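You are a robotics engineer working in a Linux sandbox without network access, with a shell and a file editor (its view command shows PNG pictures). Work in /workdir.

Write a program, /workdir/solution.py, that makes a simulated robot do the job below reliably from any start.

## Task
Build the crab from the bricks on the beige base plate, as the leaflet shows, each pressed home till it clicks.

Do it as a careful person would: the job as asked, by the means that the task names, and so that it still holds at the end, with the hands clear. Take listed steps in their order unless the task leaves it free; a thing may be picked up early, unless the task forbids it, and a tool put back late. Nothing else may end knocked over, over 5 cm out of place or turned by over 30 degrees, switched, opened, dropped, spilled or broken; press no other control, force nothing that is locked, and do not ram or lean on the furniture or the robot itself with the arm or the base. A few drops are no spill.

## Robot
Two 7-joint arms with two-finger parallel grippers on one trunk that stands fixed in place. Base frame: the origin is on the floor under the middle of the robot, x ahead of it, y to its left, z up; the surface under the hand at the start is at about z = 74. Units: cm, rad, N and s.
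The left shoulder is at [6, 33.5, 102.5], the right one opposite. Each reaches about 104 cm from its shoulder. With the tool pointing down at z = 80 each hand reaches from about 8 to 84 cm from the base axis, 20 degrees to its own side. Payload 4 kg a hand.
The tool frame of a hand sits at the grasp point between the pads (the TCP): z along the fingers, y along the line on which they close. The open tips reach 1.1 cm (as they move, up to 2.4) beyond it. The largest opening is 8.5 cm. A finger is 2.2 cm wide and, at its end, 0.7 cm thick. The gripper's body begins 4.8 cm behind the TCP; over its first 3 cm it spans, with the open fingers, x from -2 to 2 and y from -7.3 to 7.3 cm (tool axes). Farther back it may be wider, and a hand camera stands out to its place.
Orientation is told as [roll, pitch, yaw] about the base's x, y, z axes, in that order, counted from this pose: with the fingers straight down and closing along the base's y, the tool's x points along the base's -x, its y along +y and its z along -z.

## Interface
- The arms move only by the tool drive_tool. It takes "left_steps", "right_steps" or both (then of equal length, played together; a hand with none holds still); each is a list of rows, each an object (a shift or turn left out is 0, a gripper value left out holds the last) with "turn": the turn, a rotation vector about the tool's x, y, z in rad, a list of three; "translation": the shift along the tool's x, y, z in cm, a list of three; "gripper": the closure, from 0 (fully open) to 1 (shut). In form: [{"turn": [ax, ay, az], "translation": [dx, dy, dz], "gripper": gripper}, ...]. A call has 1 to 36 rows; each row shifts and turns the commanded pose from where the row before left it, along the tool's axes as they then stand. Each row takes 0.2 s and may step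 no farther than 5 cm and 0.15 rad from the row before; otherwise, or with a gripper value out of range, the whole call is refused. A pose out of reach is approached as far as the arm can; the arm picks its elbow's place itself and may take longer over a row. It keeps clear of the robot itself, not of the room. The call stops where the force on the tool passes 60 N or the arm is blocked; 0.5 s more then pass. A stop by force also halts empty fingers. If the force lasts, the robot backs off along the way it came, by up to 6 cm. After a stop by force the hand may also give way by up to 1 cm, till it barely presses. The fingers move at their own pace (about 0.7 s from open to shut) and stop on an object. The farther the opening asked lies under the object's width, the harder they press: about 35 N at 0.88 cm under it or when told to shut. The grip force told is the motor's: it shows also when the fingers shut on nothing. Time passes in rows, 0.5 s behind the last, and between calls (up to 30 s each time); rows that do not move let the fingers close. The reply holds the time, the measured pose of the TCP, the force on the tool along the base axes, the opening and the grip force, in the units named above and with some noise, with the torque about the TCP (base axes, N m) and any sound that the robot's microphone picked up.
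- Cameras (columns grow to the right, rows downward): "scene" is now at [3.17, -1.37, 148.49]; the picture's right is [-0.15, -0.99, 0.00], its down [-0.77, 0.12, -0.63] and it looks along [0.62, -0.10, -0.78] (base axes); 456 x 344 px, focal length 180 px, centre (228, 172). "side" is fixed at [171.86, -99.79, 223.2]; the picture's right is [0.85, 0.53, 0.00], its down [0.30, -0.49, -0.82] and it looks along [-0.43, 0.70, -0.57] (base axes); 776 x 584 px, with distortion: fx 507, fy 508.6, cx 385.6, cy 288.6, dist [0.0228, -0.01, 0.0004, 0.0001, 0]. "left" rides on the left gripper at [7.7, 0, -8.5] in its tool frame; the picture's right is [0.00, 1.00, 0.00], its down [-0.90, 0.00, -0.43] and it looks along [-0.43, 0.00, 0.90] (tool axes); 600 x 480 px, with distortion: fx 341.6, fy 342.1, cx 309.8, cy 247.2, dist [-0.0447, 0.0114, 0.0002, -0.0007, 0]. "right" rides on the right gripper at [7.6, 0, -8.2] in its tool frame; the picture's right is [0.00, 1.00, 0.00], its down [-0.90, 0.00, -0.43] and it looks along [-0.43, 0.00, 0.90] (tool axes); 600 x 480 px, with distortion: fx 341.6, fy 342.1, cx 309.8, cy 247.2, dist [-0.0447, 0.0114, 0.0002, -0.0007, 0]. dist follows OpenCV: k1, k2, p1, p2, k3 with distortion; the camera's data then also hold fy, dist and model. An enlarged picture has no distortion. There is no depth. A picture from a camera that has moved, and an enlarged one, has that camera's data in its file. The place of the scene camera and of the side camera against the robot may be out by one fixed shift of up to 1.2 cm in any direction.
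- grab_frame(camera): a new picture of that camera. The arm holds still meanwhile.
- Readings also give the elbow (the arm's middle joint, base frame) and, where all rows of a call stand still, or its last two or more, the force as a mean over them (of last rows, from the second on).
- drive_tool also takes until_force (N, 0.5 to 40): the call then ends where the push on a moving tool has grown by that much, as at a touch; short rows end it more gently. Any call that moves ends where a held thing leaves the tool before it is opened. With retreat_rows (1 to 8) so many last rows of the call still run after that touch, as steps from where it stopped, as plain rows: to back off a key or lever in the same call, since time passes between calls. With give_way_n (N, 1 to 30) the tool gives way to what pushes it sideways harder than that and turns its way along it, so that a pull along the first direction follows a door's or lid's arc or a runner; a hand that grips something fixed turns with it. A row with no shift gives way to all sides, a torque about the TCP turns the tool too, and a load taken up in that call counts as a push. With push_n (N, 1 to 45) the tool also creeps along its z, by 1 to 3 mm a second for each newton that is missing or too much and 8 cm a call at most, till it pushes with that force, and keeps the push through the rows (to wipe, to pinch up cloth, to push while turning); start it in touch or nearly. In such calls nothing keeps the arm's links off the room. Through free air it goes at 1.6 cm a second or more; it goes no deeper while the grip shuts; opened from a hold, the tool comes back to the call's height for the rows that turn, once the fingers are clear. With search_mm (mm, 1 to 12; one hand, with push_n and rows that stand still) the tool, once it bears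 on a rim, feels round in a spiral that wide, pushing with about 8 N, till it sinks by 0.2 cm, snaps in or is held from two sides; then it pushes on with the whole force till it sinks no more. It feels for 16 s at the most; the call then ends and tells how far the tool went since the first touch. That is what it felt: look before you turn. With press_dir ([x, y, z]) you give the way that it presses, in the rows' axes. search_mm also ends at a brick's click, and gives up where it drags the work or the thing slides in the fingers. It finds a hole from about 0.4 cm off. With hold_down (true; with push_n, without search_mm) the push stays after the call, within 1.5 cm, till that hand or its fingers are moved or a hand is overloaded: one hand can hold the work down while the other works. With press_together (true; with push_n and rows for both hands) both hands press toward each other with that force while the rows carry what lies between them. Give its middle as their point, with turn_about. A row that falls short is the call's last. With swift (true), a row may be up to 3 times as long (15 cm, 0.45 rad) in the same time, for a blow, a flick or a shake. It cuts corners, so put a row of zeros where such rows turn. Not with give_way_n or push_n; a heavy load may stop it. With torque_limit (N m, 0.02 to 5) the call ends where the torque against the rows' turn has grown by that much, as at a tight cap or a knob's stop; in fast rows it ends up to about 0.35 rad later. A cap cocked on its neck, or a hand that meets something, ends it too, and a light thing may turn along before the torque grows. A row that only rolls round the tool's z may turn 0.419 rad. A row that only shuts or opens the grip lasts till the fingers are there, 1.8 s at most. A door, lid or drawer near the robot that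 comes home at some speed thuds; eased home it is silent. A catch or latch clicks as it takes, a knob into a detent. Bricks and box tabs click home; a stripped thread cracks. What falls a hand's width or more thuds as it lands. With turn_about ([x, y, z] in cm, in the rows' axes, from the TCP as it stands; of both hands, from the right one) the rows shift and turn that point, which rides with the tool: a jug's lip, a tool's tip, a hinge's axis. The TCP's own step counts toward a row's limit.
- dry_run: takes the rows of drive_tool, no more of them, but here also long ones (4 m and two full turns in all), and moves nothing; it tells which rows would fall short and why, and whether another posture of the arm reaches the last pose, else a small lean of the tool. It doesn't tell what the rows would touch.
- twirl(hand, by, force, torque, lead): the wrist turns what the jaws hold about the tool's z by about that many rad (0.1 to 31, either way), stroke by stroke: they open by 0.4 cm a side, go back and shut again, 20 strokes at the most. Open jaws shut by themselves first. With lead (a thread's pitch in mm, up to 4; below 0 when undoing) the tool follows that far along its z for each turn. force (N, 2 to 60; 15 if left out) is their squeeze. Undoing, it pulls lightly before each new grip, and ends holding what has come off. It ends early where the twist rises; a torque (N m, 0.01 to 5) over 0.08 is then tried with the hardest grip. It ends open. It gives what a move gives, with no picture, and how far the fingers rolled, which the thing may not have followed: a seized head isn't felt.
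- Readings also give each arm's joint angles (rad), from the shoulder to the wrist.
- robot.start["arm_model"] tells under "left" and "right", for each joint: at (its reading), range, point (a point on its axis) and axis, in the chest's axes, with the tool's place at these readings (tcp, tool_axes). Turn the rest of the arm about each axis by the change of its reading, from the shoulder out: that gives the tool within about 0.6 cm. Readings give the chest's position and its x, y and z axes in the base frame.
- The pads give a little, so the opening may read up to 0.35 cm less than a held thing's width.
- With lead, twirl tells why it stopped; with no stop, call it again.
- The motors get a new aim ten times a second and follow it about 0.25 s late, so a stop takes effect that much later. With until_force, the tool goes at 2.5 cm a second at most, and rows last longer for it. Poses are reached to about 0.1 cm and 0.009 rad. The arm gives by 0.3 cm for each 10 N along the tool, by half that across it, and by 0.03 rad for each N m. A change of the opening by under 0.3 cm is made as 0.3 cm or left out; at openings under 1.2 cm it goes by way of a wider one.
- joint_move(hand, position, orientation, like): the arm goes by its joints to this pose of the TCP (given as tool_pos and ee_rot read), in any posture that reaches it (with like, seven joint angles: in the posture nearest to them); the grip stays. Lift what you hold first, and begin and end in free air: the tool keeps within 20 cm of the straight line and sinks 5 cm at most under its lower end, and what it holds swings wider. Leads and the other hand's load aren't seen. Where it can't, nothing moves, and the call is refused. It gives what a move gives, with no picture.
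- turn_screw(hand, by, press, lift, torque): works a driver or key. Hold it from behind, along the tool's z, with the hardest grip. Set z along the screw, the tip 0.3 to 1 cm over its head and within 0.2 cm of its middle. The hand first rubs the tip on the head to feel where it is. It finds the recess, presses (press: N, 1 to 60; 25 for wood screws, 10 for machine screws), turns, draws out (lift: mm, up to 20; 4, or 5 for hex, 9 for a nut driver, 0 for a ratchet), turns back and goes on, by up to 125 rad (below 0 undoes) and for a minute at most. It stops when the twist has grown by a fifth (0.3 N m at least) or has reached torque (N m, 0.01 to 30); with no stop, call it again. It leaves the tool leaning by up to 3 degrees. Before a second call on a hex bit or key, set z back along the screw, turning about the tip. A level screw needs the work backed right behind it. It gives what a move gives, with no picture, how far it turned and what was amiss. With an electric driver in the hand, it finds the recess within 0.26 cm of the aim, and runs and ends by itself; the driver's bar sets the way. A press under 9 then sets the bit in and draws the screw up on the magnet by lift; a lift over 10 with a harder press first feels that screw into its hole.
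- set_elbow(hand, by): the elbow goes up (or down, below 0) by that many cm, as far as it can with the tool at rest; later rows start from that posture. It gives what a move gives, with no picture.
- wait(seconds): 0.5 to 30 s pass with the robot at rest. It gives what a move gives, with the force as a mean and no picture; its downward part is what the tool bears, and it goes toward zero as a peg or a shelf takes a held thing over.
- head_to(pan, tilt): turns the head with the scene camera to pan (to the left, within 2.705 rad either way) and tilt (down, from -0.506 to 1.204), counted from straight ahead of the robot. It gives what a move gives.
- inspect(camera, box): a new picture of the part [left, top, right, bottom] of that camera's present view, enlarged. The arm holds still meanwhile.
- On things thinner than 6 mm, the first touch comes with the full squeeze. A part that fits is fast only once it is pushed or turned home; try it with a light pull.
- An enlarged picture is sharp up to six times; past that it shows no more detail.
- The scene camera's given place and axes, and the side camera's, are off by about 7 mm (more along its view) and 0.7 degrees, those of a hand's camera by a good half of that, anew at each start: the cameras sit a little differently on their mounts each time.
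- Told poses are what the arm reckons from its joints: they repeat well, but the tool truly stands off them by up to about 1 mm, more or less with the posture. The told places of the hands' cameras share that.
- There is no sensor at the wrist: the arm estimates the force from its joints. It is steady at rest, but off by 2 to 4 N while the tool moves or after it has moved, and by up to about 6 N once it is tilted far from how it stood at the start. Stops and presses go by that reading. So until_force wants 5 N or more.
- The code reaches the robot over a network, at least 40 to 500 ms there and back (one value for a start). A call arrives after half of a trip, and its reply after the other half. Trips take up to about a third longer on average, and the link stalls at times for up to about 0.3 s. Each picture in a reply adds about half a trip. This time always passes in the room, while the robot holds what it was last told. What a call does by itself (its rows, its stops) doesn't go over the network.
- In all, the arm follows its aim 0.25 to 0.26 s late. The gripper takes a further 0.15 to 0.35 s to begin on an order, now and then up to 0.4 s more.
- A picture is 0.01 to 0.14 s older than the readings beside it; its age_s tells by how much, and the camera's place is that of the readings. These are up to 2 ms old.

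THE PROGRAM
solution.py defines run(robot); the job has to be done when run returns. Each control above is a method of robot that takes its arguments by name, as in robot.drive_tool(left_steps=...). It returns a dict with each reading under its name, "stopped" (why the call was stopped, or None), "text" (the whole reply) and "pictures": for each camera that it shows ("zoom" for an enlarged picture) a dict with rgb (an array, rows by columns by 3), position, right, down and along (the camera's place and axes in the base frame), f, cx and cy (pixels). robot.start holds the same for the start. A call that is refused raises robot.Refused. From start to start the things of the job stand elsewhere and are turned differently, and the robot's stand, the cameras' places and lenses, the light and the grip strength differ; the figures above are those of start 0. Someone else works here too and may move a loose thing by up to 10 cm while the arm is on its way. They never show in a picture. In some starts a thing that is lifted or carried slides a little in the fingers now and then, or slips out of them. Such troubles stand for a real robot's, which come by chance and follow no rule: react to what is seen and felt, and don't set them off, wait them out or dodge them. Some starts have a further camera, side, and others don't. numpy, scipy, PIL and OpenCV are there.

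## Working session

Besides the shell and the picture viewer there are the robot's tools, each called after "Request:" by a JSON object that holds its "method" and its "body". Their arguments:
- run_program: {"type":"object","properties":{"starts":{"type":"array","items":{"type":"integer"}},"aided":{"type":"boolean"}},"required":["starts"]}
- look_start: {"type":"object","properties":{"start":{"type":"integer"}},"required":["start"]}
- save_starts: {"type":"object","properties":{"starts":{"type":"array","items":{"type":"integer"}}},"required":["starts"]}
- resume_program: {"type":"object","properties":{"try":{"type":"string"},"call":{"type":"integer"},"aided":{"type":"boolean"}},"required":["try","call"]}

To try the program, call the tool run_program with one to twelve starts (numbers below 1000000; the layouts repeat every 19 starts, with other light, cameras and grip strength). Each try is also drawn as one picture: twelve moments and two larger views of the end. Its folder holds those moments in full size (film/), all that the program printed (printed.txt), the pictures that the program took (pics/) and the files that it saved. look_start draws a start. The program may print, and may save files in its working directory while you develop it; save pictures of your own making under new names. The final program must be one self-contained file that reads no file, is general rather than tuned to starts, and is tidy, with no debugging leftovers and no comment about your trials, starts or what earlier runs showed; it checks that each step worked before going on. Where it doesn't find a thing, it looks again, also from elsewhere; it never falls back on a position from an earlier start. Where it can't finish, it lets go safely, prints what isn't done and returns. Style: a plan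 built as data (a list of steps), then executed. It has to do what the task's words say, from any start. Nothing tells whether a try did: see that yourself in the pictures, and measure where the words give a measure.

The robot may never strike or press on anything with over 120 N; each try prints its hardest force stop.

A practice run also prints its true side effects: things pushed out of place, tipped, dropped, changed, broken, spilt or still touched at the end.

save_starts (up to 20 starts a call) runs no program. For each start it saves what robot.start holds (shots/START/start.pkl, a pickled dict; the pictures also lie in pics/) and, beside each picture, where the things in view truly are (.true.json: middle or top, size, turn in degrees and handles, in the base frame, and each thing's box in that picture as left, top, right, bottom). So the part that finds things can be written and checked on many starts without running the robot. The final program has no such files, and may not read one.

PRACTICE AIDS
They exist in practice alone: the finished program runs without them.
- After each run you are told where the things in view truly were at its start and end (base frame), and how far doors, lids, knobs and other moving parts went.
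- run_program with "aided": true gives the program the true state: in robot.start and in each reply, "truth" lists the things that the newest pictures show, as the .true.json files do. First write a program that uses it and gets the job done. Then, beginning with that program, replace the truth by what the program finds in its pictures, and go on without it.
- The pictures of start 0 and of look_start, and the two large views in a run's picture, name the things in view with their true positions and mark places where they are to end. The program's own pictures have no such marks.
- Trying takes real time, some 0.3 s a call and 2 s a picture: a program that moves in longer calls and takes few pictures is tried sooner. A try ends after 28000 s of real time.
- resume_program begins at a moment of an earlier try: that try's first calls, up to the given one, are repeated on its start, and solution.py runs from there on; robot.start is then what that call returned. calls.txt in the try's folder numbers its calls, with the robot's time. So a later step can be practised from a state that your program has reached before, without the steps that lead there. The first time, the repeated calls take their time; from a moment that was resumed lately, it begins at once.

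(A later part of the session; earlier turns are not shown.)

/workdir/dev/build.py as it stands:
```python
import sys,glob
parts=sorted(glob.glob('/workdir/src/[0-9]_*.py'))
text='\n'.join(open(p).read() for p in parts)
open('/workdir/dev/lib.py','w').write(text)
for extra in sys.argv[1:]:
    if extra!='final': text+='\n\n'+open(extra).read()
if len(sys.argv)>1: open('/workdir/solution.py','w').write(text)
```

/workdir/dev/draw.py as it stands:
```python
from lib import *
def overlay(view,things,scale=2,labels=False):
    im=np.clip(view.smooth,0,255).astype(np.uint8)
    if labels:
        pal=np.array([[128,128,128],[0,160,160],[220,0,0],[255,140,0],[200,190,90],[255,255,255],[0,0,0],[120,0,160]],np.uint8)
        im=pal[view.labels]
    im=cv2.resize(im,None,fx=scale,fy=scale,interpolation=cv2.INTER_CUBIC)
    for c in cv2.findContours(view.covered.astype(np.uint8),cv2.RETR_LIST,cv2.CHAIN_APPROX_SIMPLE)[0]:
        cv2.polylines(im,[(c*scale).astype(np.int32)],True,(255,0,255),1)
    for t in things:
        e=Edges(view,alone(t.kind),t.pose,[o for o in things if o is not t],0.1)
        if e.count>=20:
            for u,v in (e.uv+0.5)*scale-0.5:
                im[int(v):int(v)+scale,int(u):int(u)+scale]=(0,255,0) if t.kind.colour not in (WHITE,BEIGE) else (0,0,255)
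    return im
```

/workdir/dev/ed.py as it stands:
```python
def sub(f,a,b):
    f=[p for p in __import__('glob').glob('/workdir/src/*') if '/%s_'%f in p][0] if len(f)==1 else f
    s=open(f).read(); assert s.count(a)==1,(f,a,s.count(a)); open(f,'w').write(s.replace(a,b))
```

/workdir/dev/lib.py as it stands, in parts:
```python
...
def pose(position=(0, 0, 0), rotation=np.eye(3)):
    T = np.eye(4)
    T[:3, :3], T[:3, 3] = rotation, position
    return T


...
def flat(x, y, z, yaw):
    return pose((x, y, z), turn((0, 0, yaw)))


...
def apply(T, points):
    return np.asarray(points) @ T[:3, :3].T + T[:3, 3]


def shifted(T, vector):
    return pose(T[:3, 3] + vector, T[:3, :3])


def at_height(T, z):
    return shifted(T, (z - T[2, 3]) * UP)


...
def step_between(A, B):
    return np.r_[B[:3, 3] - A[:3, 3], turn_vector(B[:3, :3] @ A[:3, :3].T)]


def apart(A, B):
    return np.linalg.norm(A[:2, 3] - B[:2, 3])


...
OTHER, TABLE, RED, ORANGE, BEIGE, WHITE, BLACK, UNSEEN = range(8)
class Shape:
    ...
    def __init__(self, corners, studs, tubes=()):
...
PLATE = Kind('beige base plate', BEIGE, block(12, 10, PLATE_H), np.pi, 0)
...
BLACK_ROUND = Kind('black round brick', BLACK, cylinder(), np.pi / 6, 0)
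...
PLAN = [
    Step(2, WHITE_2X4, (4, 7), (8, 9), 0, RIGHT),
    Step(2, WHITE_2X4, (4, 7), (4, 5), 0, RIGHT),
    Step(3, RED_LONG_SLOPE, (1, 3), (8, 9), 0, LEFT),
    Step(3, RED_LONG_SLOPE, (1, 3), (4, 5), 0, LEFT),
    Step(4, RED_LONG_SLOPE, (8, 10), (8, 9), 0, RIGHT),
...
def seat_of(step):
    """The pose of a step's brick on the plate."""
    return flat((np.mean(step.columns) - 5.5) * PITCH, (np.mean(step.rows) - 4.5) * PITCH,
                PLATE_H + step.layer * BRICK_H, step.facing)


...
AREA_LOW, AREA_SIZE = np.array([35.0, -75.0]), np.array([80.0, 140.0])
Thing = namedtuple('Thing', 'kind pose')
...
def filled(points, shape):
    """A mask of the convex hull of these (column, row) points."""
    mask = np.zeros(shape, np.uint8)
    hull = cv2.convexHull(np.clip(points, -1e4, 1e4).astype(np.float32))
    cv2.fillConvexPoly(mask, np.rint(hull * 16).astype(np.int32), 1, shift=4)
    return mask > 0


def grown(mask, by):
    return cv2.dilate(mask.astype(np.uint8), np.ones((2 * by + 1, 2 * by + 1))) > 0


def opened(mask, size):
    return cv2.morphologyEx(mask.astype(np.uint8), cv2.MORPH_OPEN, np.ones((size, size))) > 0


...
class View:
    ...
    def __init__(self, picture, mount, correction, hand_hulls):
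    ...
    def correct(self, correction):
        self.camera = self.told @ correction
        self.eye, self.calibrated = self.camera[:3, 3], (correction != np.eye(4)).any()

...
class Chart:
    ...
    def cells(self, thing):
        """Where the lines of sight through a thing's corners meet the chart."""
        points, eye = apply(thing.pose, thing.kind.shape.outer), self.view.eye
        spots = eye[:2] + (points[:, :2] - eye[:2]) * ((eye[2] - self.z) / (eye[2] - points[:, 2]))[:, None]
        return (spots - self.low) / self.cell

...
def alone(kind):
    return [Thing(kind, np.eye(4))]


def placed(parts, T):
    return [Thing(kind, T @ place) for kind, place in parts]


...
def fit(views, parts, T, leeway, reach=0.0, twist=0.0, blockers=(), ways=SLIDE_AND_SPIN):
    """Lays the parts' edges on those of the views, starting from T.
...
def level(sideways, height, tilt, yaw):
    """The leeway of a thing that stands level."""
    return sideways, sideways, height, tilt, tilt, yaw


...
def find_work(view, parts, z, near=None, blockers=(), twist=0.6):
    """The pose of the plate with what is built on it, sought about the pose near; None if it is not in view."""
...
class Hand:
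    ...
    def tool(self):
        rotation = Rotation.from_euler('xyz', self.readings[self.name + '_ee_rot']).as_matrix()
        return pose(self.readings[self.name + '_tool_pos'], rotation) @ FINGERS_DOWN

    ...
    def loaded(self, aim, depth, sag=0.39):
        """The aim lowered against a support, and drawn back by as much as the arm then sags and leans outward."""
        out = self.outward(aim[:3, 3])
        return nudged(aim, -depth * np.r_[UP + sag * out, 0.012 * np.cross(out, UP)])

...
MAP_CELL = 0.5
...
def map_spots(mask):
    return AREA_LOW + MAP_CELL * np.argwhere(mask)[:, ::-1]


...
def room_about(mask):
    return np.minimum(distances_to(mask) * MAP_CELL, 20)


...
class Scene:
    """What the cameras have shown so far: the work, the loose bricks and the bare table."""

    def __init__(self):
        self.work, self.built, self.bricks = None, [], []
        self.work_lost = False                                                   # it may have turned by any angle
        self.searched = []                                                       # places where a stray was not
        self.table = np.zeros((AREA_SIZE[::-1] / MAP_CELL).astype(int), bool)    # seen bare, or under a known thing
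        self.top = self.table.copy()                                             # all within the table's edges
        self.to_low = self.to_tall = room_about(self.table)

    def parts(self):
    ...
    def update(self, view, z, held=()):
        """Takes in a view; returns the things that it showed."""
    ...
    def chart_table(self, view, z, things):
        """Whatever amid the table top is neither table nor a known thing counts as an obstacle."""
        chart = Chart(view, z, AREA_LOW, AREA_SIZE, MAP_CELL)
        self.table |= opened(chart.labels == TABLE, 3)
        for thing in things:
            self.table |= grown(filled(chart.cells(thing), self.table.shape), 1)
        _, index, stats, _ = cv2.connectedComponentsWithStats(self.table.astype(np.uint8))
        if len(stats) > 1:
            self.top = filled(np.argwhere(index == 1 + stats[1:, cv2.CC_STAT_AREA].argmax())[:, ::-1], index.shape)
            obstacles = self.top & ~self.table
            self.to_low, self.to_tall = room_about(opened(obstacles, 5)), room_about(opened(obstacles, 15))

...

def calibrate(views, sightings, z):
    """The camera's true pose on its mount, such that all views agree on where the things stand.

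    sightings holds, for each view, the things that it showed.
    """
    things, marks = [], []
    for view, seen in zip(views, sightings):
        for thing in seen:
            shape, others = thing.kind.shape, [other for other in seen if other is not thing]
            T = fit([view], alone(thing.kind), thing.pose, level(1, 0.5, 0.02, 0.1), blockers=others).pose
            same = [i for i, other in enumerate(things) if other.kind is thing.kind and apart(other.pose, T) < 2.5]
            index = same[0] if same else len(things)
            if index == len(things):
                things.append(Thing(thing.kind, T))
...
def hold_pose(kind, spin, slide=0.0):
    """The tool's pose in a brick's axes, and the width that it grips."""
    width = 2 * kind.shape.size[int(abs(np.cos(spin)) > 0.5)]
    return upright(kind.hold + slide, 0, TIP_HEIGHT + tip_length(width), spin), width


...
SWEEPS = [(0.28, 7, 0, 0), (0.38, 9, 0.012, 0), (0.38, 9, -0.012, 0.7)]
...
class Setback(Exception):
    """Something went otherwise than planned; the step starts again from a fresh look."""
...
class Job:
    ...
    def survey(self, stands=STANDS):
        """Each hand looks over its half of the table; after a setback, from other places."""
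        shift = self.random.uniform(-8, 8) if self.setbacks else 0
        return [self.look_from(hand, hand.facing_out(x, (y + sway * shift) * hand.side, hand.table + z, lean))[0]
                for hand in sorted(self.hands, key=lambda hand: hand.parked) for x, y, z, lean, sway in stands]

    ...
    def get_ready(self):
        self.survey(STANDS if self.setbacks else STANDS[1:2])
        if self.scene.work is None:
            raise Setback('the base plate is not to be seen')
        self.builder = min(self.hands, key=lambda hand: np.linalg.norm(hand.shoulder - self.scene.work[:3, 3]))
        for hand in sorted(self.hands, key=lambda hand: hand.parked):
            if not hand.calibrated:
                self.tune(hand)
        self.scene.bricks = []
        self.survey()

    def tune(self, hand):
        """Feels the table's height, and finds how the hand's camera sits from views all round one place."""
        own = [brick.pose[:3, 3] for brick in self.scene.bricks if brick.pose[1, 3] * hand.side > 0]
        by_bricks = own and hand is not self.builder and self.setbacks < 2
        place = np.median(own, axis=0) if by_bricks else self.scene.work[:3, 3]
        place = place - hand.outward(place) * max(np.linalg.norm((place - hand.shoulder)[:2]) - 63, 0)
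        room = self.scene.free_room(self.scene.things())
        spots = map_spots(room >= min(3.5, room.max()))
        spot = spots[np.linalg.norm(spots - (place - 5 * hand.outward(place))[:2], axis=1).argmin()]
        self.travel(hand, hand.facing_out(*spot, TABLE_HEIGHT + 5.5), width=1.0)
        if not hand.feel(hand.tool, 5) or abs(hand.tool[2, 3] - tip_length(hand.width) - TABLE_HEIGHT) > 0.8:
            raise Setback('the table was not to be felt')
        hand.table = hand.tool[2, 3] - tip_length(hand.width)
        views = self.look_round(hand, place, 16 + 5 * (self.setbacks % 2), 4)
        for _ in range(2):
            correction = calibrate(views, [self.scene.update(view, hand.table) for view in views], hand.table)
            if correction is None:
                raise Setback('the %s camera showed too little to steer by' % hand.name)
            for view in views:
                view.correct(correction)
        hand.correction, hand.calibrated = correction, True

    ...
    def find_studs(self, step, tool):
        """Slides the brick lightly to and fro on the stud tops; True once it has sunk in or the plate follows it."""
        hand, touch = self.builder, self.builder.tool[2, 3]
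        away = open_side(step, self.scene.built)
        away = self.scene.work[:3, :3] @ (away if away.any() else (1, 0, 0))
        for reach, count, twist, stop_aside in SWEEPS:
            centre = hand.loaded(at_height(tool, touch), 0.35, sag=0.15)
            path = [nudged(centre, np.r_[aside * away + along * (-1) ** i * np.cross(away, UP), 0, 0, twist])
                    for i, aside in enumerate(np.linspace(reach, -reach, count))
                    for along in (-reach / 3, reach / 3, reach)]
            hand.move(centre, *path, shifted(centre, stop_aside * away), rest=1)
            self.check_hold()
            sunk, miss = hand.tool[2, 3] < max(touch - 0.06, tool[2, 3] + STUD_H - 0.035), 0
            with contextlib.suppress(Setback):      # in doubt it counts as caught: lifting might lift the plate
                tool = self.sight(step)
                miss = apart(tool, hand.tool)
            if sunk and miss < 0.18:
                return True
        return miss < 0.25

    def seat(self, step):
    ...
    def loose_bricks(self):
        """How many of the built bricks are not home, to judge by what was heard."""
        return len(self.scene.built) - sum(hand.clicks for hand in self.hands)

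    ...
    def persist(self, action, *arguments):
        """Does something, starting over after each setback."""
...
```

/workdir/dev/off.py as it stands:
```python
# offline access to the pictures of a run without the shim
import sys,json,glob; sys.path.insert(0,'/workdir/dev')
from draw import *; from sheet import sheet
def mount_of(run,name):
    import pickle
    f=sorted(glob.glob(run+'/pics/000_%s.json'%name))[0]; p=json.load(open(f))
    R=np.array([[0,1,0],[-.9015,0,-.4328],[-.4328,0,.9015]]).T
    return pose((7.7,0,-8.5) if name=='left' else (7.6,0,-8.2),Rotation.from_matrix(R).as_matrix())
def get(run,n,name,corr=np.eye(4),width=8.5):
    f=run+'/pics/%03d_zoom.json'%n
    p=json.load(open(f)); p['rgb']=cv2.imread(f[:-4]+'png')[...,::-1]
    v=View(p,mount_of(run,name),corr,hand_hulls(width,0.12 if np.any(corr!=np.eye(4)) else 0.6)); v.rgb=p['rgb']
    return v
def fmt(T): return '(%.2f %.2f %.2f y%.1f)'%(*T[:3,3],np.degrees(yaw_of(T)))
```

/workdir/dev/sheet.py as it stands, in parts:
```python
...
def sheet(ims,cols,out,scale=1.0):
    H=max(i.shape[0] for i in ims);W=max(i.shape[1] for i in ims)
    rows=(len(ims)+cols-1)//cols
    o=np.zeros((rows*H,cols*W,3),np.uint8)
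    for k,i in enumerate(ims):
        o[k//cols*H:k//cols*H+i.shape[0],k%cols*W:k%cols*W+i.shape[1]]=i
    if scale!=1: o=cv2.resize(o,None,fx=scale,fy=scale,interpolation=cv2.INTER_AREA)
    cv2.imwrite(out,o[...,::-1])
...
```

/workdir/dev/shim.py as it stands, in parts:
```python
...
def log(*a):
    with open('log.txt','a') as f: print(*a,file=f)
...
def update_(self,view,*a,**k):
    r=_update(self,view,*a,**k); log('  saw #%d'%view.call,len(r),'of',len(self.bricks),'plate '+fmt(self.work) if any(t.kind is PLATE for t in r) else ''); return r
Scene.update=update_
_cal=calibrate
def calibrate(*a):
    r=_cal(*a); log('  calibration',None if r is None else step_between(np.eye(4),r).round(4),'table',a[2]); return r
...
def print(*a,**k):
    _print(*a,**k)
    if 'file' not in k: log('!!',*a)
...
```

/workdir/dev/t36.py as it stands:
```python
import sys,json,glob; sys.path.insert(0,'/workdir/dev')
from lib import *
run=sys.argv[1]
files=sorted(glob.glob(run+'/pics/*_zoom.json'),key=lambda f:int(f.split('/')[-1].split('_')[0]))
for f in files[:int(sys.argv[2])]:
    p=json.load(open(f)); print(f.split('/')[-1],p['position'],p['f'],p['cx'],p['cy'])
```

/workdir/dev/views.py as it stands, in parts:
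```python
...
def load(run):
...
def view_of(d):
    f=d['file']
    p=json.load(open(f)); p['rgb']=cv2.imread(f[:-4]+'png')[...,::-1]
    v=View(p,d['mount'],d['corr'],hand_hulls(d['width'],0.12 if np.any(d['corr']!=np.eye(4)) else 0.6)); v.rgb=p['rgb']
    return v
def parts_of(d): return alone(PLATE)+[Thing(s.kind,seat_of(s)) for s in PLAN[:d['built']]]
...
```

View /workdir/dev/a.png

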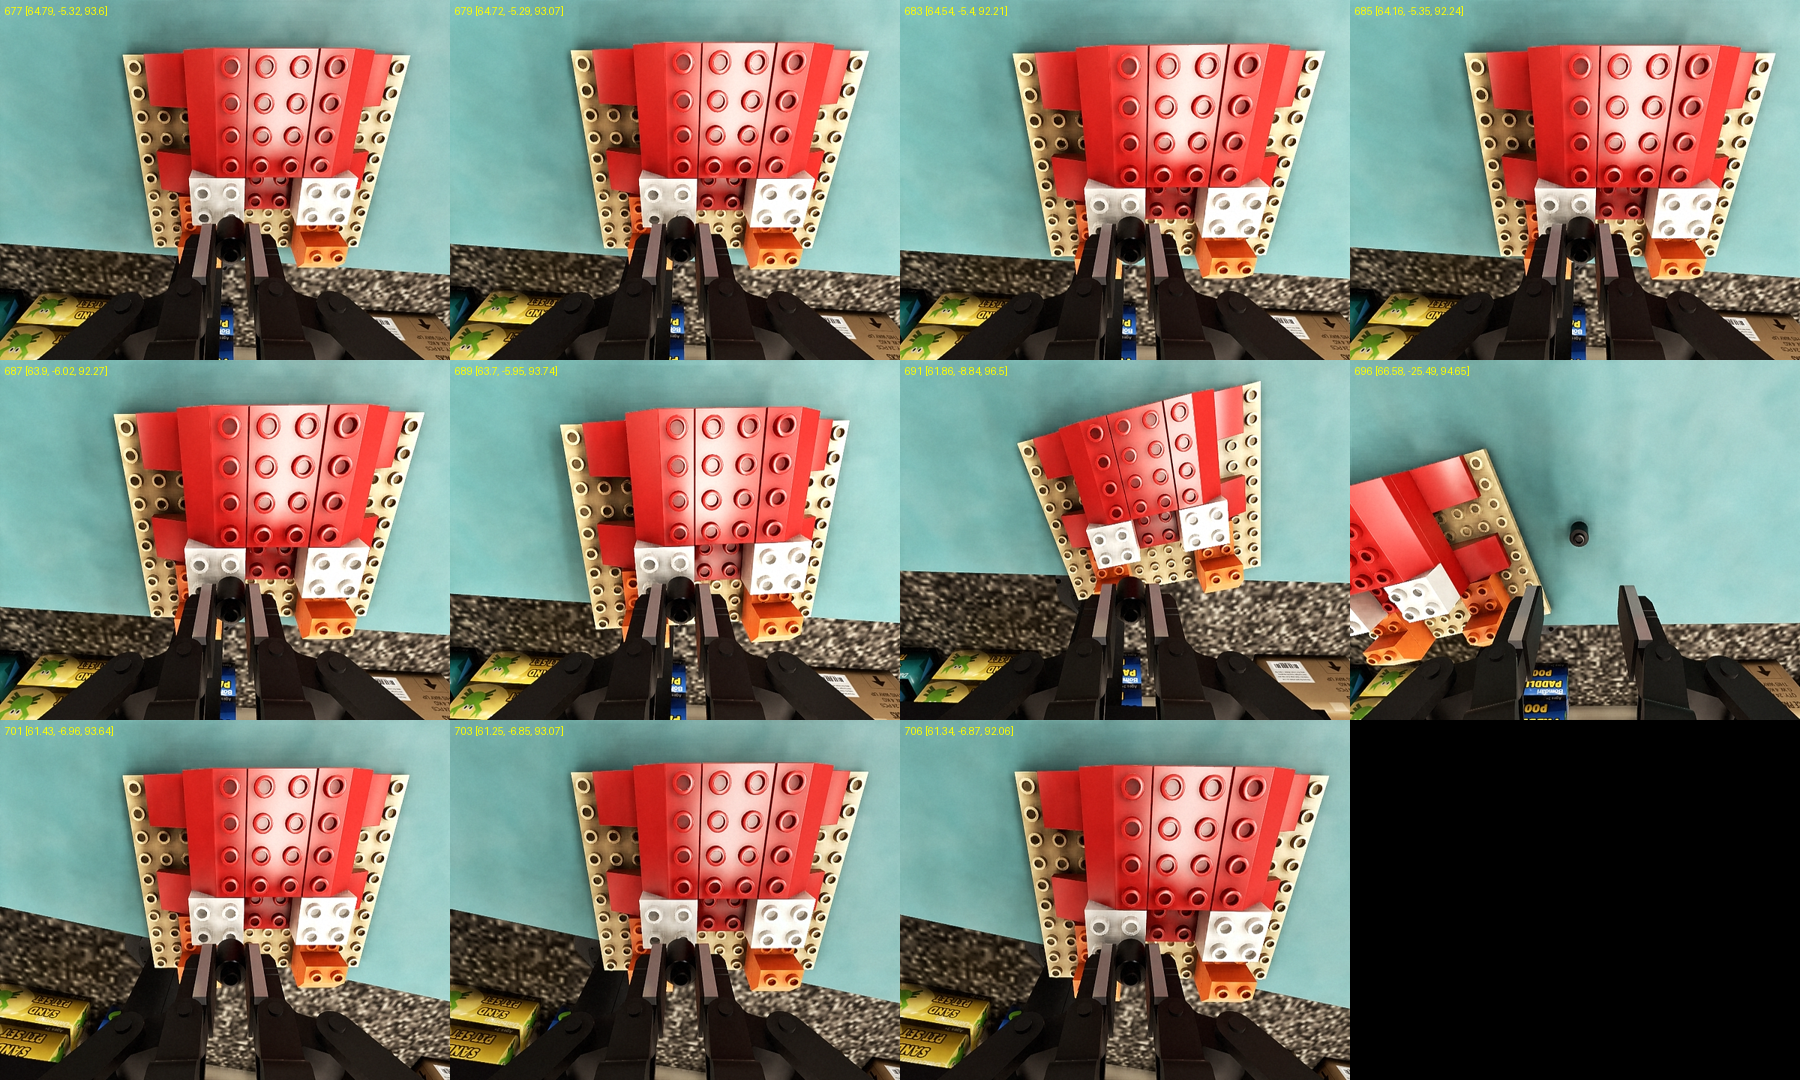

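```bash
cd /workdir && python dev/t36.py runs/040_start310 14 | cut -c1-45; cat > dev/t40.py <<'EOF'
from off import *
run='runs/040_start310'
sc=Scene(); 
vs=[get(run,n,'right') for n in map(int,sys.argv[1:4])]
for it in range(3):
    S=[sc.update(v,74.0) for v in vs]
    c=calibrate(vs,S,74.0); print('cal',step_between(np.eye(4),c).round(4))
    for v in vs: v.correct(c)
step=PLAN[18]; parts=alone(PLATE)+[Thing(s.kind,seat_of(s)) for s in PLAN[:18]]
work=flat(58,-8.4,74,np.radians(-84.6)); ims=[]
for n in (677,679,683,685,687,701,703,706):
    v=get(run,n,'right',c,1.5)
    if n==701: work=flat(55.1,-10.9,74,np.radians(-75.2))
    hold,w=hold_pose(BLACK_ROUND,0)
    held=Thing(BLACK_ROUND,v.tool@np.linalg.inv(hold))
    work=find_work(v,parts,74,work,[held])
    seat=work@seat_of(step)
    print(n,'tool',fmt(v.tool),'work',fmt(work),'seat in tool',apply(np.linalg.inv(v.tool),seat[:3,3]).round(2))
    im=cv2.resize(v.rgb[230:390,230:390],None,fx=2.8,fy=2.8,interpolation=cv2.INTER_CUBIC); im=(255*(im/255)**.55).astype(np.uint8)
    ims.append(im)
sheet(ims,4,'dev/a.png')
EOF
python dev/t40.py 28 31 34
```

```text
005_zoom.json [48.4, -18.95, 106.48] 327.4 30
010_zoom.json [48.26, 18.99, 106.43] 327.4 30
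015_zoom.json [60.28, 18.77, 98.51] 327.4 309
018_zoom.json [66.52, 17.17, 98.48] 327.4 309
021_zoom.json [64.83, 23.28, 98.42] 327.4 309
028_zoom.json [60.98, -10.73, 98.5] 327.4 309
031_zoom.json [66.97, -8.32, 98.51] 327.4 309
034_zoom.json [65.94, -14.67, 98.46] 327.4 30
037_zoom.json [46.91, -30.94, 114.43] 327.4 3
039_zoom.json [48.38, -18.96, 106.48] 327.4 3
042_zoom.json [63.12, -25.82, 104.83] 327.4 3
044_zoom.json [60.25, -8.65, 104.02] 327.4 30
049_zoom.json [46.78, 30.74, 114.66] 327.4 30
051_zoom.json [48.2, 18.8, 106.58] 327.4 309.
cal [ 0.0914 -0.397   0.3587  0.003   0.0014  0.0007]
cal [ 0.0921 -0.3911  0.3606  0.0032  0.0014  0.0007]
cal [ 0.0924 -0.3916  0.3604  0.0032  0.0014  0.0007]
677 tool (57.27 -6.07 85.36 y5.6) work (58.20 -8.43 74.03 y-84.5) seat in tool [-0.13  0.05  4.93]
679 tool (57.13 -6.02 84.90 y5.6) work (58.19 -8.45 74.02 y-84.5) seat in tool [0.04 0.14 4.47]
683 tool (56.94 -6.06 84.04 y5.1) work (57.84 -8.40 74.00 y-84.5) seat in tool [-0.12  0.04  3.63]
685 tool (56.59 -6.03 84.04 y5.3) work (57.50 -8.36 74.00 y-84.8) seat in tool [-0.12  0.04  3.63]
687 tool (56.35 -6.65 84.05 y4.9) work (57.26 -8.99 74.00 y-84.8) seat in tool [-0.13  0.04  3.63]
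701 tool (54.14 -8.86 85.38 y14.7) work (55.43 -10.99 74.01 y-75.3) seat in tool [-0.13  0.02  4.96]
703 tool (53.96 -8.76 84.81 y14.7) work (55.44 -11.00 74.01 y-75.3) seat in tool [0.01 0.17 4.39]
706 tool (53.98 -8.76 83.86 y14.7) work (55.20 -10.93 74.02 y-76.0) seat in tool [-0.14  0.04  3.44]
```

View /workdir/dev/a.png

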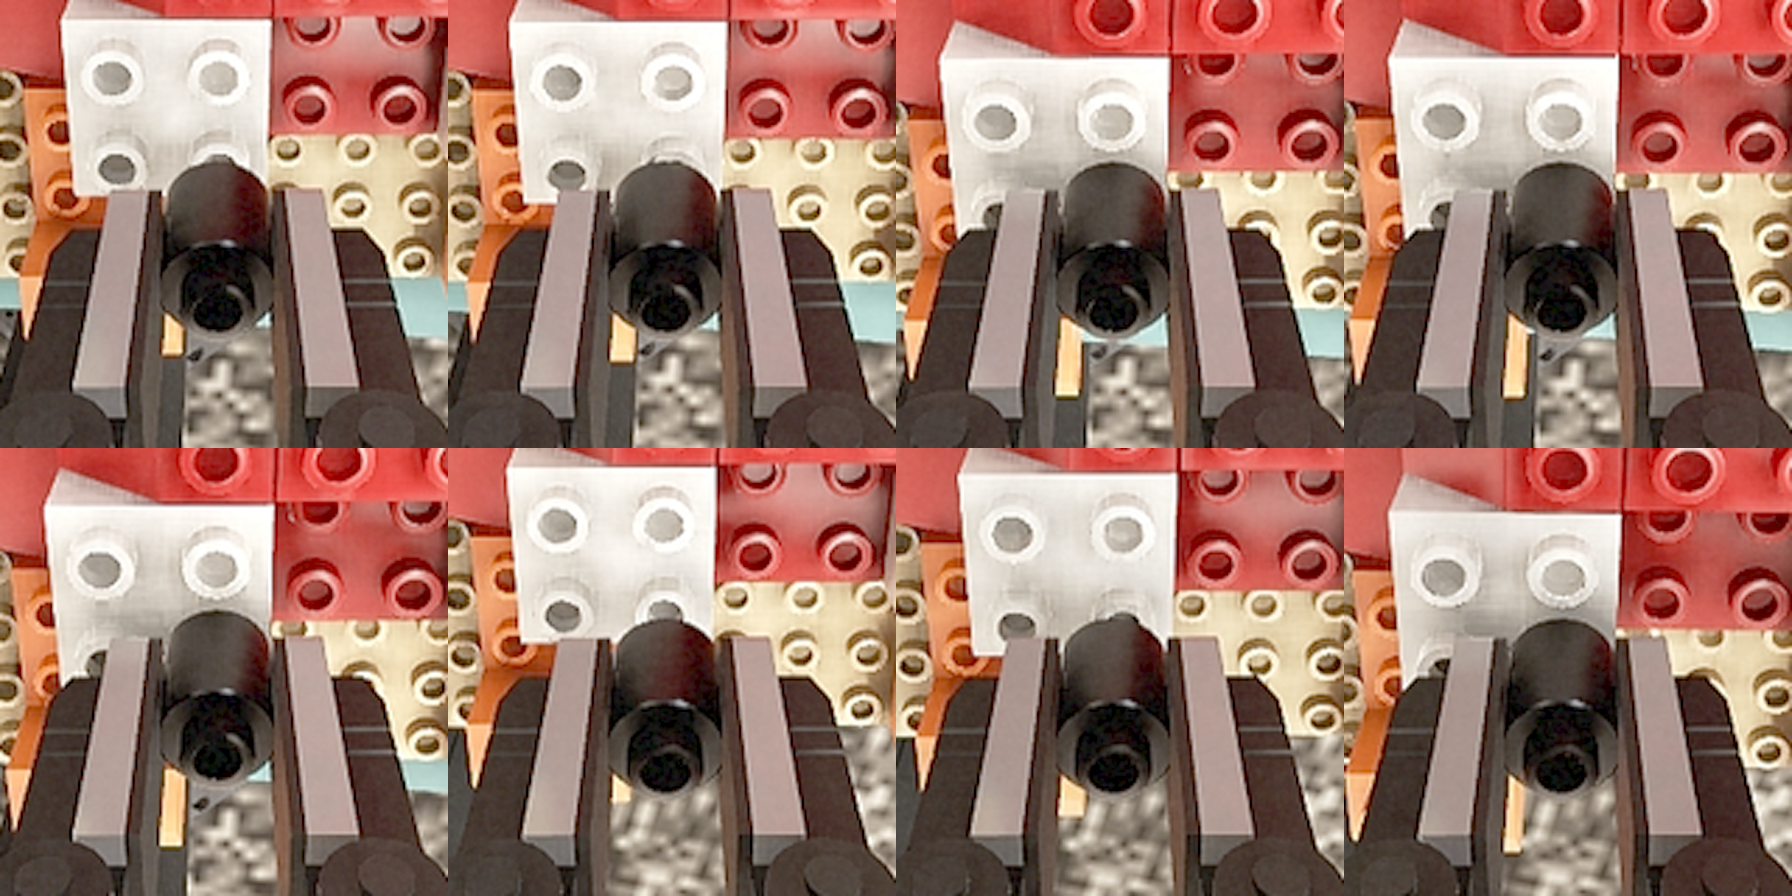

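```bash
cd /workdir && cat dev/ed.py && cp solution.py dev/sol_040.py && cat > dev/e1.py <<'EOF'
import sys; sys.path.insert(0,'dev')
from ed import sub
sub('4','''    def __init__(self):
        self.work, self.built, self.bricks = None, [], []
        self.work_lost = False                                                   # it may have turned by any angle
        self.searched = []                                                       # places where a stray was not
        self.table = np.zeros((AREA_SIZE[::-1] / MAP_CELL).astype(int), bool)    # seen bare, or under a known thing
        self.top = self.table.copy()                                             # all within the table's edges
        self.to_low = self.to_tall = room_about(self.table)
''','''    def __init__(self, work=None):
        self.work, self.built, self.bricks = work, [], []
        self.work_lost = False      # it may have turned by any angle
        self.searched = []          # places where a stray was not
        # Maps: table seen bare, places under known things, all within the table's edges, and all that is no obstacle.
        self.bare, self.known, self.top, self.table = np.zeros((4, *(AREA_SIZE[::-1] / MAP_CELL).astype(int)), bool)
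        self.to_low = self.to_tall = room_about(self.table)
''')
sub('4','''        self.table |= opened(chart.labels == TABLE, 3)
        for thing in things:
            self.table |= grown(filled(chart.cells(thing), self.table.shape), 1)
        _, index, stats, _ = cv2.connectedComponentsWithStats(self.table.astype(np.uint8))
        if len(stats) > 1:
            self.top = filled(np.argwhere(index == 1 + stats[1:, cv2.CC_STAT_AREA].argmax())[:, ::-1], index.shape)
            obstacles = self.top & ~self.table
''','''        self.bare |= opened(chart.labels == TABLE, 3)
        for thing in things:
            self.known |= grown(filled(chart.cells(thing), self.known.shape), 1)
        if self.bare.any():
            index = cv2.connectedComponents((self.bare | self.known).astype(np.uint8))[1]
            largest = self.bare & (index == np.bincount(index[self.bare]).argmax())
            self.top = filled(np.argwhere(largest)[:, ::-1], index.shape)
            self.table = self.top & (self.bare | self.known)
            obstacles = self.top & ~self.table
''')
sub('4','''def calibrate(views, sightings, z):
    """The camera's true pose on its mount, such that all views agree on where the things stand.

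    sightings holds, for each view, the things that it showed.
    """
''','''def calibrate(views, work, z):
    """The camera's true pose on its mount; None if the views show too little.

    A camera that sits nearer or farther than told shows things at another size, so that is tried out first.
    """
    def sightings(correction):
        for view in views:
            view.correct(correction)
        return [Scene(work).update(view, z) for view in views]

    def evidence(correction):
        return sum(fit([view], alone(kind), T, level(0.1, 0.1, 0.005, 0.01)).evidence
                   for view, seen in zip(views, sightings(correction)) for kind, T in seen)

    best = max((pose((0, 0, depth)) for depth in np.linspace(-1.75, 1.75, 6)), key=evidence)
    for _ in range(6):
        last, best = best, reconcile(views, sightings(best), z)
        if best is None or np.linalg.norm((best - last)[:3, 3]) < 0.05:
            break
    return best


def reconcile(views, sightings, z):
    """The camera's pose on its mount with which all views agree best on where the things that they showed stand."""
''')
sub('6','''        for _ in range(2):
            correction = calibrate(views, [self.scene.update(view, hand.table) for view in views], hand.table)
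            if correction is None:
                raise Setback('the %s camera showed too little to steer by' % hand.name)
            for view in views:
                view.correct(correction)
        hand.correction''','''        correction = calibrate(views, self.scene.work, hand.table)
        if correction is None:
            raise Setback('the %s camera showed too little to steer by' % hand.name)
        hand.correction''')
sub('6','''        self.scene.bricks = []
        self.survey()
''','''        self.scene = Scene(self.scene.work)
        self.survey()
''')
sub('6','''        for reach, count, twist, stop_aside in SWEEPS:
            centre = hand.loaded(at_height(tool, touch), 0.35, sag=0.15)
''','''        for reach, count, twist, stop_aside in SWEEPS:
            centre, work = hand.loaded(at_height(tool, touch), 0.35, sag=0.15), self.scene.work
''')
sub('6','''        return miss < 0.25
''','''        return miss < 0.25 or apart(work, self.scene.work) > 0.25
''')
EOF
python dev/e1.py && python dev/build.py && sed -i 's/^_cal=calibrate/_cal=reconcile/; s/^def calibrate(\*a):/def reconcile(*a):/' dev/shim.py && grep -n "reconcile" dev/shim.py && sed -i "s/log('  saw #%d'%view.call,len(r)/(self is JOB.scene) and log('  saw #%d'%view.call,len(r)/" dev/shim.py && awk 'length>120' dev/lib.py
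cat > dev/t41.py <<'EOF'
from off import *
import time
def triples(run):
    files=sorted(glob.glob(run+'/pics/*_zoom.json'),key=lambda f:int(f.split('/')[-1].split('_')[0]))[:24]
    P=[(int(f.split('/')[-1].split('_')[0]),json.load(open(f))['position']) for f in files]
    i=0
    while i+2<len(P):
        z=[p[1][2] for p in P[i:i+3]]
        if max(z)-min(z)<.3 and (abs(z[0]-98.5)<.3 or abs(z[0]-103.5)<.25):
            yield [p[0] for p in P[i:i+3]],'left' if np.mean([p[1][1] for p in P[i:i+3]])>2 else 'right'; i+=3
        else: i+=1
import lib
_r=lib.reconcile
def rec(*a):
    r=_r(*a); H.append('None' if r is None else '%.2f'%r[2,3]); N[:]=[len(s) for s in a[1]]
    if len(H)==1: H.insert(0,'start %.2f'%(np.linalg.inv(a[0][0].told)@a[0][0].camera)[2,3])
    return r
lib.reconcile=rec
for run in sys.argv[1:]:
    files=sorted(glob.glob(run+'/pics/*_zoom.json'),key=lambda f:int(f.split('/')[-1].split('_')[0]))
    sc=Scene()
    for f in files[:2]:
        n=int(f.split('/')[-1].split('_')[0]); sc.update(get(run,n,'left' if json.load(open(f))['position'][1]>0 else 'right'),74.0)
    for ns,name in triples(run):
        H=[];N=[]; t0=time.time()
        c=calibrate([get(run,n,name) for n in ns],sc.work,74.0)
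        print(run[5:],name,ns[0],H,N,None if c is None else step_between(np.eye(4),c).round(3),'%.0fs'%(time.time()-t0),flush=True)
EOF
(OMP_NUM_THREADS=1 python dev/t41.py runs/040_start306 runs/036_start10[0-5] runs/033* > /tmp/a.txt 2>&1 &) ; OMP_NUM_THREADS=1 timeout 560 python dev/t41.py runs/038* runs/037_start111; cat /tmp/a.txt
```

```text
def sub(f,a,b):
    f=[p for p in __import__('glob').glob('/workdir/src/*') if '/%s_'%f in p][0] if len(f)==1 else f
    s=open(f).read(); assert s.count(a)==1,(f,a,s.count(a)); open(f,'w').write(s.replace(a,b))
69:_cal=reconcile
70:def reconcile(*a):
038_start112 left 17 ['start -0.35', '-0.31', '-0.30'] [6, 5, 5] [-0.095  0.163 -0.302  0.     0.002  0.001] 31s
038_start112 right 31 ['start 1.05', '0.73', '0.73'] [2, 3, 4] [ 0.064  0.023  0.733 -0.001 -0.001 -0.   ] 30s
038_start113 left 18 ['start -0.35', '-0.64', '-0.64'] [6, 8, 6] [-0.333 -0.289 -0.638  0.003  0.004  0.002] 40s
038_start113 right 31 ['start -0.35', '-0.43', '-0.43'] [2, 3, 2] [ 0.295 -0.339 -0.432  0.001 -0.002 -0.001] 24s
038_start114 left 14 ['start 0.35', '0.57', '0.57'] [7, 4, 6] [-0.656  0.031  0.575  0.001 -0.002 -0.   ] 33s
038_start114 right 27 ['start 0.35', '0.15', '0.15'] [2, 4, 2] [-0.122  0.106  0.15   0.008  0.002  0.001] 24s
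038_start115 left 15 ['start -0.35', '-0.03', '0.04', '0.04'] [7, 5, 8] [-0.293  0.148  0.042 -0.004  0.     0.001] 37s
038_start115 right 28 ['start -0.35', '-0.03', '0.11', '0.11'] [1, 2, 4] [-0.077  0.465  0.114  0.001 -0.001 -0.   ] 22s
038_start116 left 14 ['start 1.05', '0.92', '0.92'] [9, 6, 6] [-0.202  0.088  0.921  0.004  0.002  0.   ] 30s
038_start116 right 27 ['start 0.35', '0.27', '0.27'] [2, 3, 5] [ 0.323  0.235  0.274  0.005 -0.002 -0.002] 24s
038_start117 left 14 ['start -0.35', '-0.18', '-0.17'] [7, 5, 5] [-0.187 -0.291 -0.166  0.005 -0.004 -0.001] 27s
038_start117 right 28 ['start -1.05', '-0.85', '-0.80', '-0.80'] [3, 3, 4] [ 0.218 -0.155 -0.795 -0.003 -0.001 -0.   ] 33s
037_start111 left 14 ['start -1.05', '-0.86', '-0.86'] [9, 7, 8] [-0.003 -0.105 -0.857 -0.006  0.001  0.   ] 34s
037_start111 right 27 ['start -0.35', '-0.39', '-0.39'] [1, 3, 2] [ 0.157 -0.347 -0.394 -0.001  0.004  0.001] 24s
040_start306 left 14 ['start 1.75', '1.44', '1.44'] [10, 8, 5] [ 0.171 -0.571  1.44   0.002 -0.004 -0.002] 36s
040_start306 right 48 ['start -0.35', '0.06', '0.06'] [4, 4, 7] [ 0.142  0.418  0.057 -0.005  0.005  0.002] 36s
040_start306 left 61 ['start 1.75', '1.49', '1.51'] [10, 9, 8] [ 0.164 -0.572  1.512  0.003 -0.005 -0.002] 41s
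036_start100 left 15 ['start -0.35', '-0.58', '-0.59'] [7, 6, 7] [ 0.134 -0.267 -0.588 -0.005 -0.005 -0.003] 36s
036_start100 right 28 ['start -0.35', '-0.56', '-0.56'] [2, 3, 3] [ 0.407  0.135 -0.562  0.    -0.007 -0.002] 27s
036_start101 left 16 ['start 0.35', '0.09', '0.09'] [7, 6, 8] [0.187 0.164 0.086 0.008 0.005 0.003] 31s
036_start101 right 29 ['start 1.05', '0.95', '0.95'] [2, 3, 2] [-0.18  -0.344  0.948 -0.001 -0.004 -0.002] 24s
036_start102 left 14 ['start -0.35', '-0.83', '-0.84'] [9, 6, 4] [-0.514 -0.21  -0.839  0.001  0.001  0.001] 31s
036_start102 right 28 ['start 0.35', '0.08', '0.08'] [3, 4, 4] [ 0.22   0.228  0.084  0.004  0.003 -0.   ] 24s
036_start103 left 14 ['start 0.35', '0.32', '0.36'] [8, 8, 8] [ 0.434 -0.264  0.359  0.003 -0.001 -0.001] 38s
036_start103 right 27 ['start -0.35', '-0.25', '-0.25'] [3, 3, 4] [ 0.075 -0.269 -0.249  0.001  0.001  0.   ] 27s
036_start104 left 15 ['start -1.75', '-1.40', '-1.39', '-1.37', '-1.35', '-1.34'] [7, 5, 10] [ 0.202  0.562 -1.343  0.     0.005  0.002] 50s
```

```bash
cd /workdir && cat > dev/t42.py <<'EOF'
import sys; sys.path.insert(0,'/workdir/dev')
from views import *
ims=[]
for run in sys.argv[1:]:
    D=load(run); sc=Scene(); out=[]
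    ds=[d for d in D.values() if np.any(d['corr']!=np.eye(4))]
    for i,d in enumerate(ds):
        if i>8 and i%3: continue
        v=view_of(d); sc.chart_table(v,d['table'],placed(parts_of(d),d['work']))
        if i in (7,len(ds)//3*3-3):
            out.append([round(float(map_spots(m)[abs(map_spots(m)[:,1]-y)<.2][:,0].min()),1) for m in (sc.top,sc.table) for y in (-30,-20,-10,0,20)])
    print(run,*out,flush=True)
    ims.append(cv2.resize(np.dstack([sc.top*120,sc.bare*200,sc.table*250]).astype(np.uint8),None,fx=2,fy=2,interpolation=0))
sheet(ims,6,'dev/a.png')
EOF
timeout 570 python dev/t42.py runs/038* ; tail -n +11 /tmp/a.txt
```

```text
runs/038_start112 [48.0, 48.0, 48.0, 48.0, 48.0, 48.0, 48.0, 48.0, 48.0, 48.0] [48.0, 48.0, 48.0, 48.0, 48.0, 48.0, 48.0, 48.0, 48.0, 48.0]
runs/038_start113 [48.0, 48.0, 48.0, 48.0, 48.0, 48.0, 48.0, 48.0, 48.5, 48.0] [48.0, 48.0, 48.0, 48.0, 48.0, 48.0, 48.0, 48.0, 48.0, 48.0]
runs/038_start114 [48.0, 48.0, 48.0, 48.0, 48.0, 48.5, 48.0, 48.5, 48.0, 48.0] [48.0, 48.0, 48.0, 48.0, 48.0, 48.0, 48.0, 48.0, 48.0, 48.0]
runs/038_start115 [48.0, 48.0, 48.0, 48.0, 48.0, 48.0, 48.0, 48.0, 48.0, 48.0] [48.0, 48.0, 48.0, 48.0, 48.0, 48.0, 48.0, 48.0, 48.0, 48.0]
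runs/038_start116 [48.0, 48.0, 48.0, 48.0, 48.0, 48.0, 48.0, 48.5, 48.0, 48.0] [48.0, 48.0, 48.0, 48.0, 48.0, 48.0, 48.0, 48.5, 48.0, 48.0]
runs/038_start117 [48.0, 48.0, 48.0, 48.0, 48.0, 48.0, 48.0, 48.0, 48.0, 48.0] [48.0, 48.0, 48.0, 48.0, 48.0, 48.0, 48.0, 48.0, 48.0, 48.0]
036_start103 right 27 ['start -0.35', '-0.25', '-0.25'] [3, 3, 4] [ 0.075 -0.269 -0.249  0.001  0.001  0.   ] 27s
036_start104 left 15 ['start -1.75', '-1.40', '-1.39', '-1.37', '-1.35', '-1.34'] [7, 5, 10] [ 0.202  0.562 -1.343  0.     0.005  0.002] 50s
036_start104 right 51 ['start 1.05', '0.95', '0.95'] [4, 3, 5] [-0.022  0.192  0.949 -0.003 -0.002 -0.001] 25s
```

View /workdir/dev/a.png

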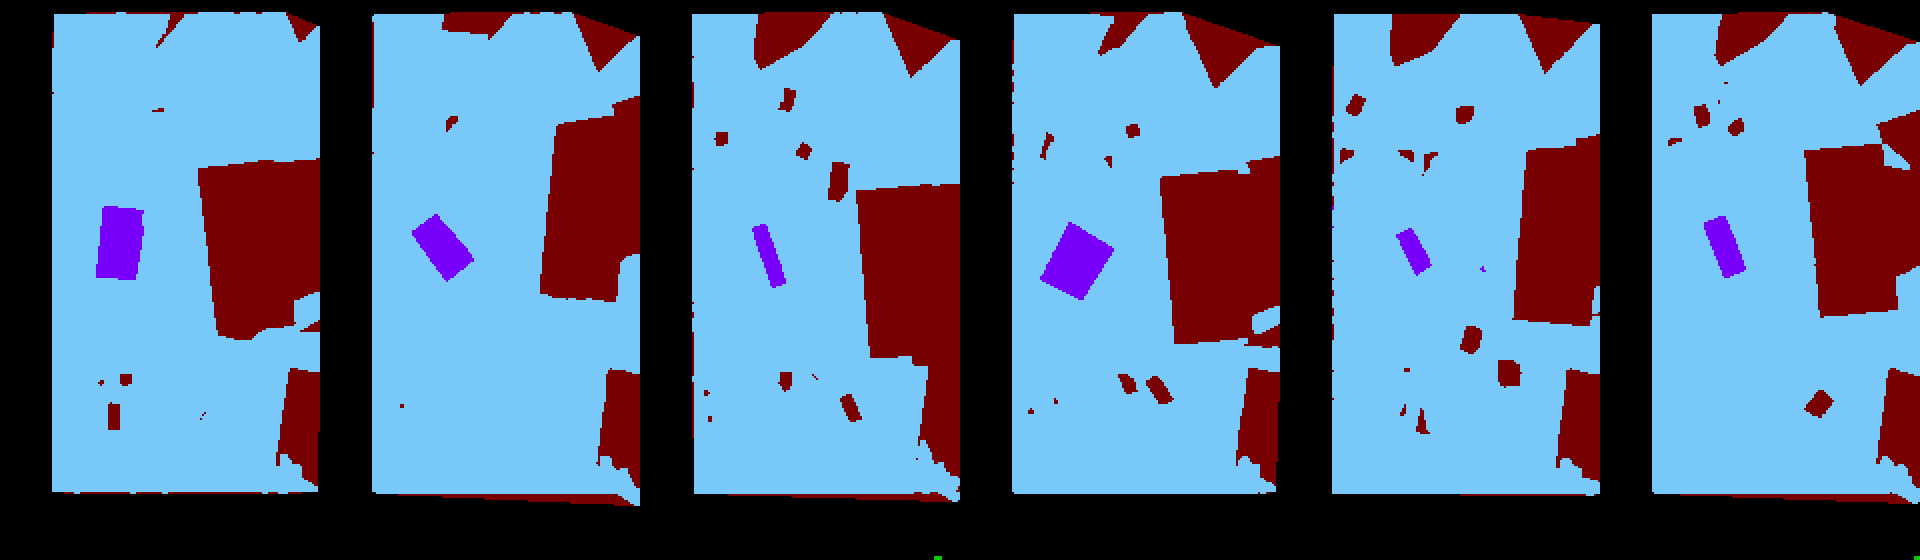

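```bash
cd /workdir && cat > dev/_edge.py <<'EOF'
# ---- practice hook: draws the work over the table's edge now and then; the program has to bring it back
def HOOK(job):
    job.persist(job.get_ready)
    for i,step in enumerate(PLAN):
        if i in (3,9,13,19):
            work=job.scene.work
            front=apply(work,PLATE.shape.corners)[:,0].min()
            log('!! EDGE from',fmt(work))
            job.persist(job.drag_plate,shifted(work,(45.6-front,0,0)))
            log('!! EDGE at',fmt(job.scene.work))
        job.persist(job.build,step)
        if i in (3,9,13,19): log('!! EDGE then',fmt(job.scene.work))
    job.persist(job.look_at_work)
    log('!! LOOSE',job.loose_bricks())
EOF
python dev/build.py dev/shim.py dev/_edge.py
```

```text
(no output)
```

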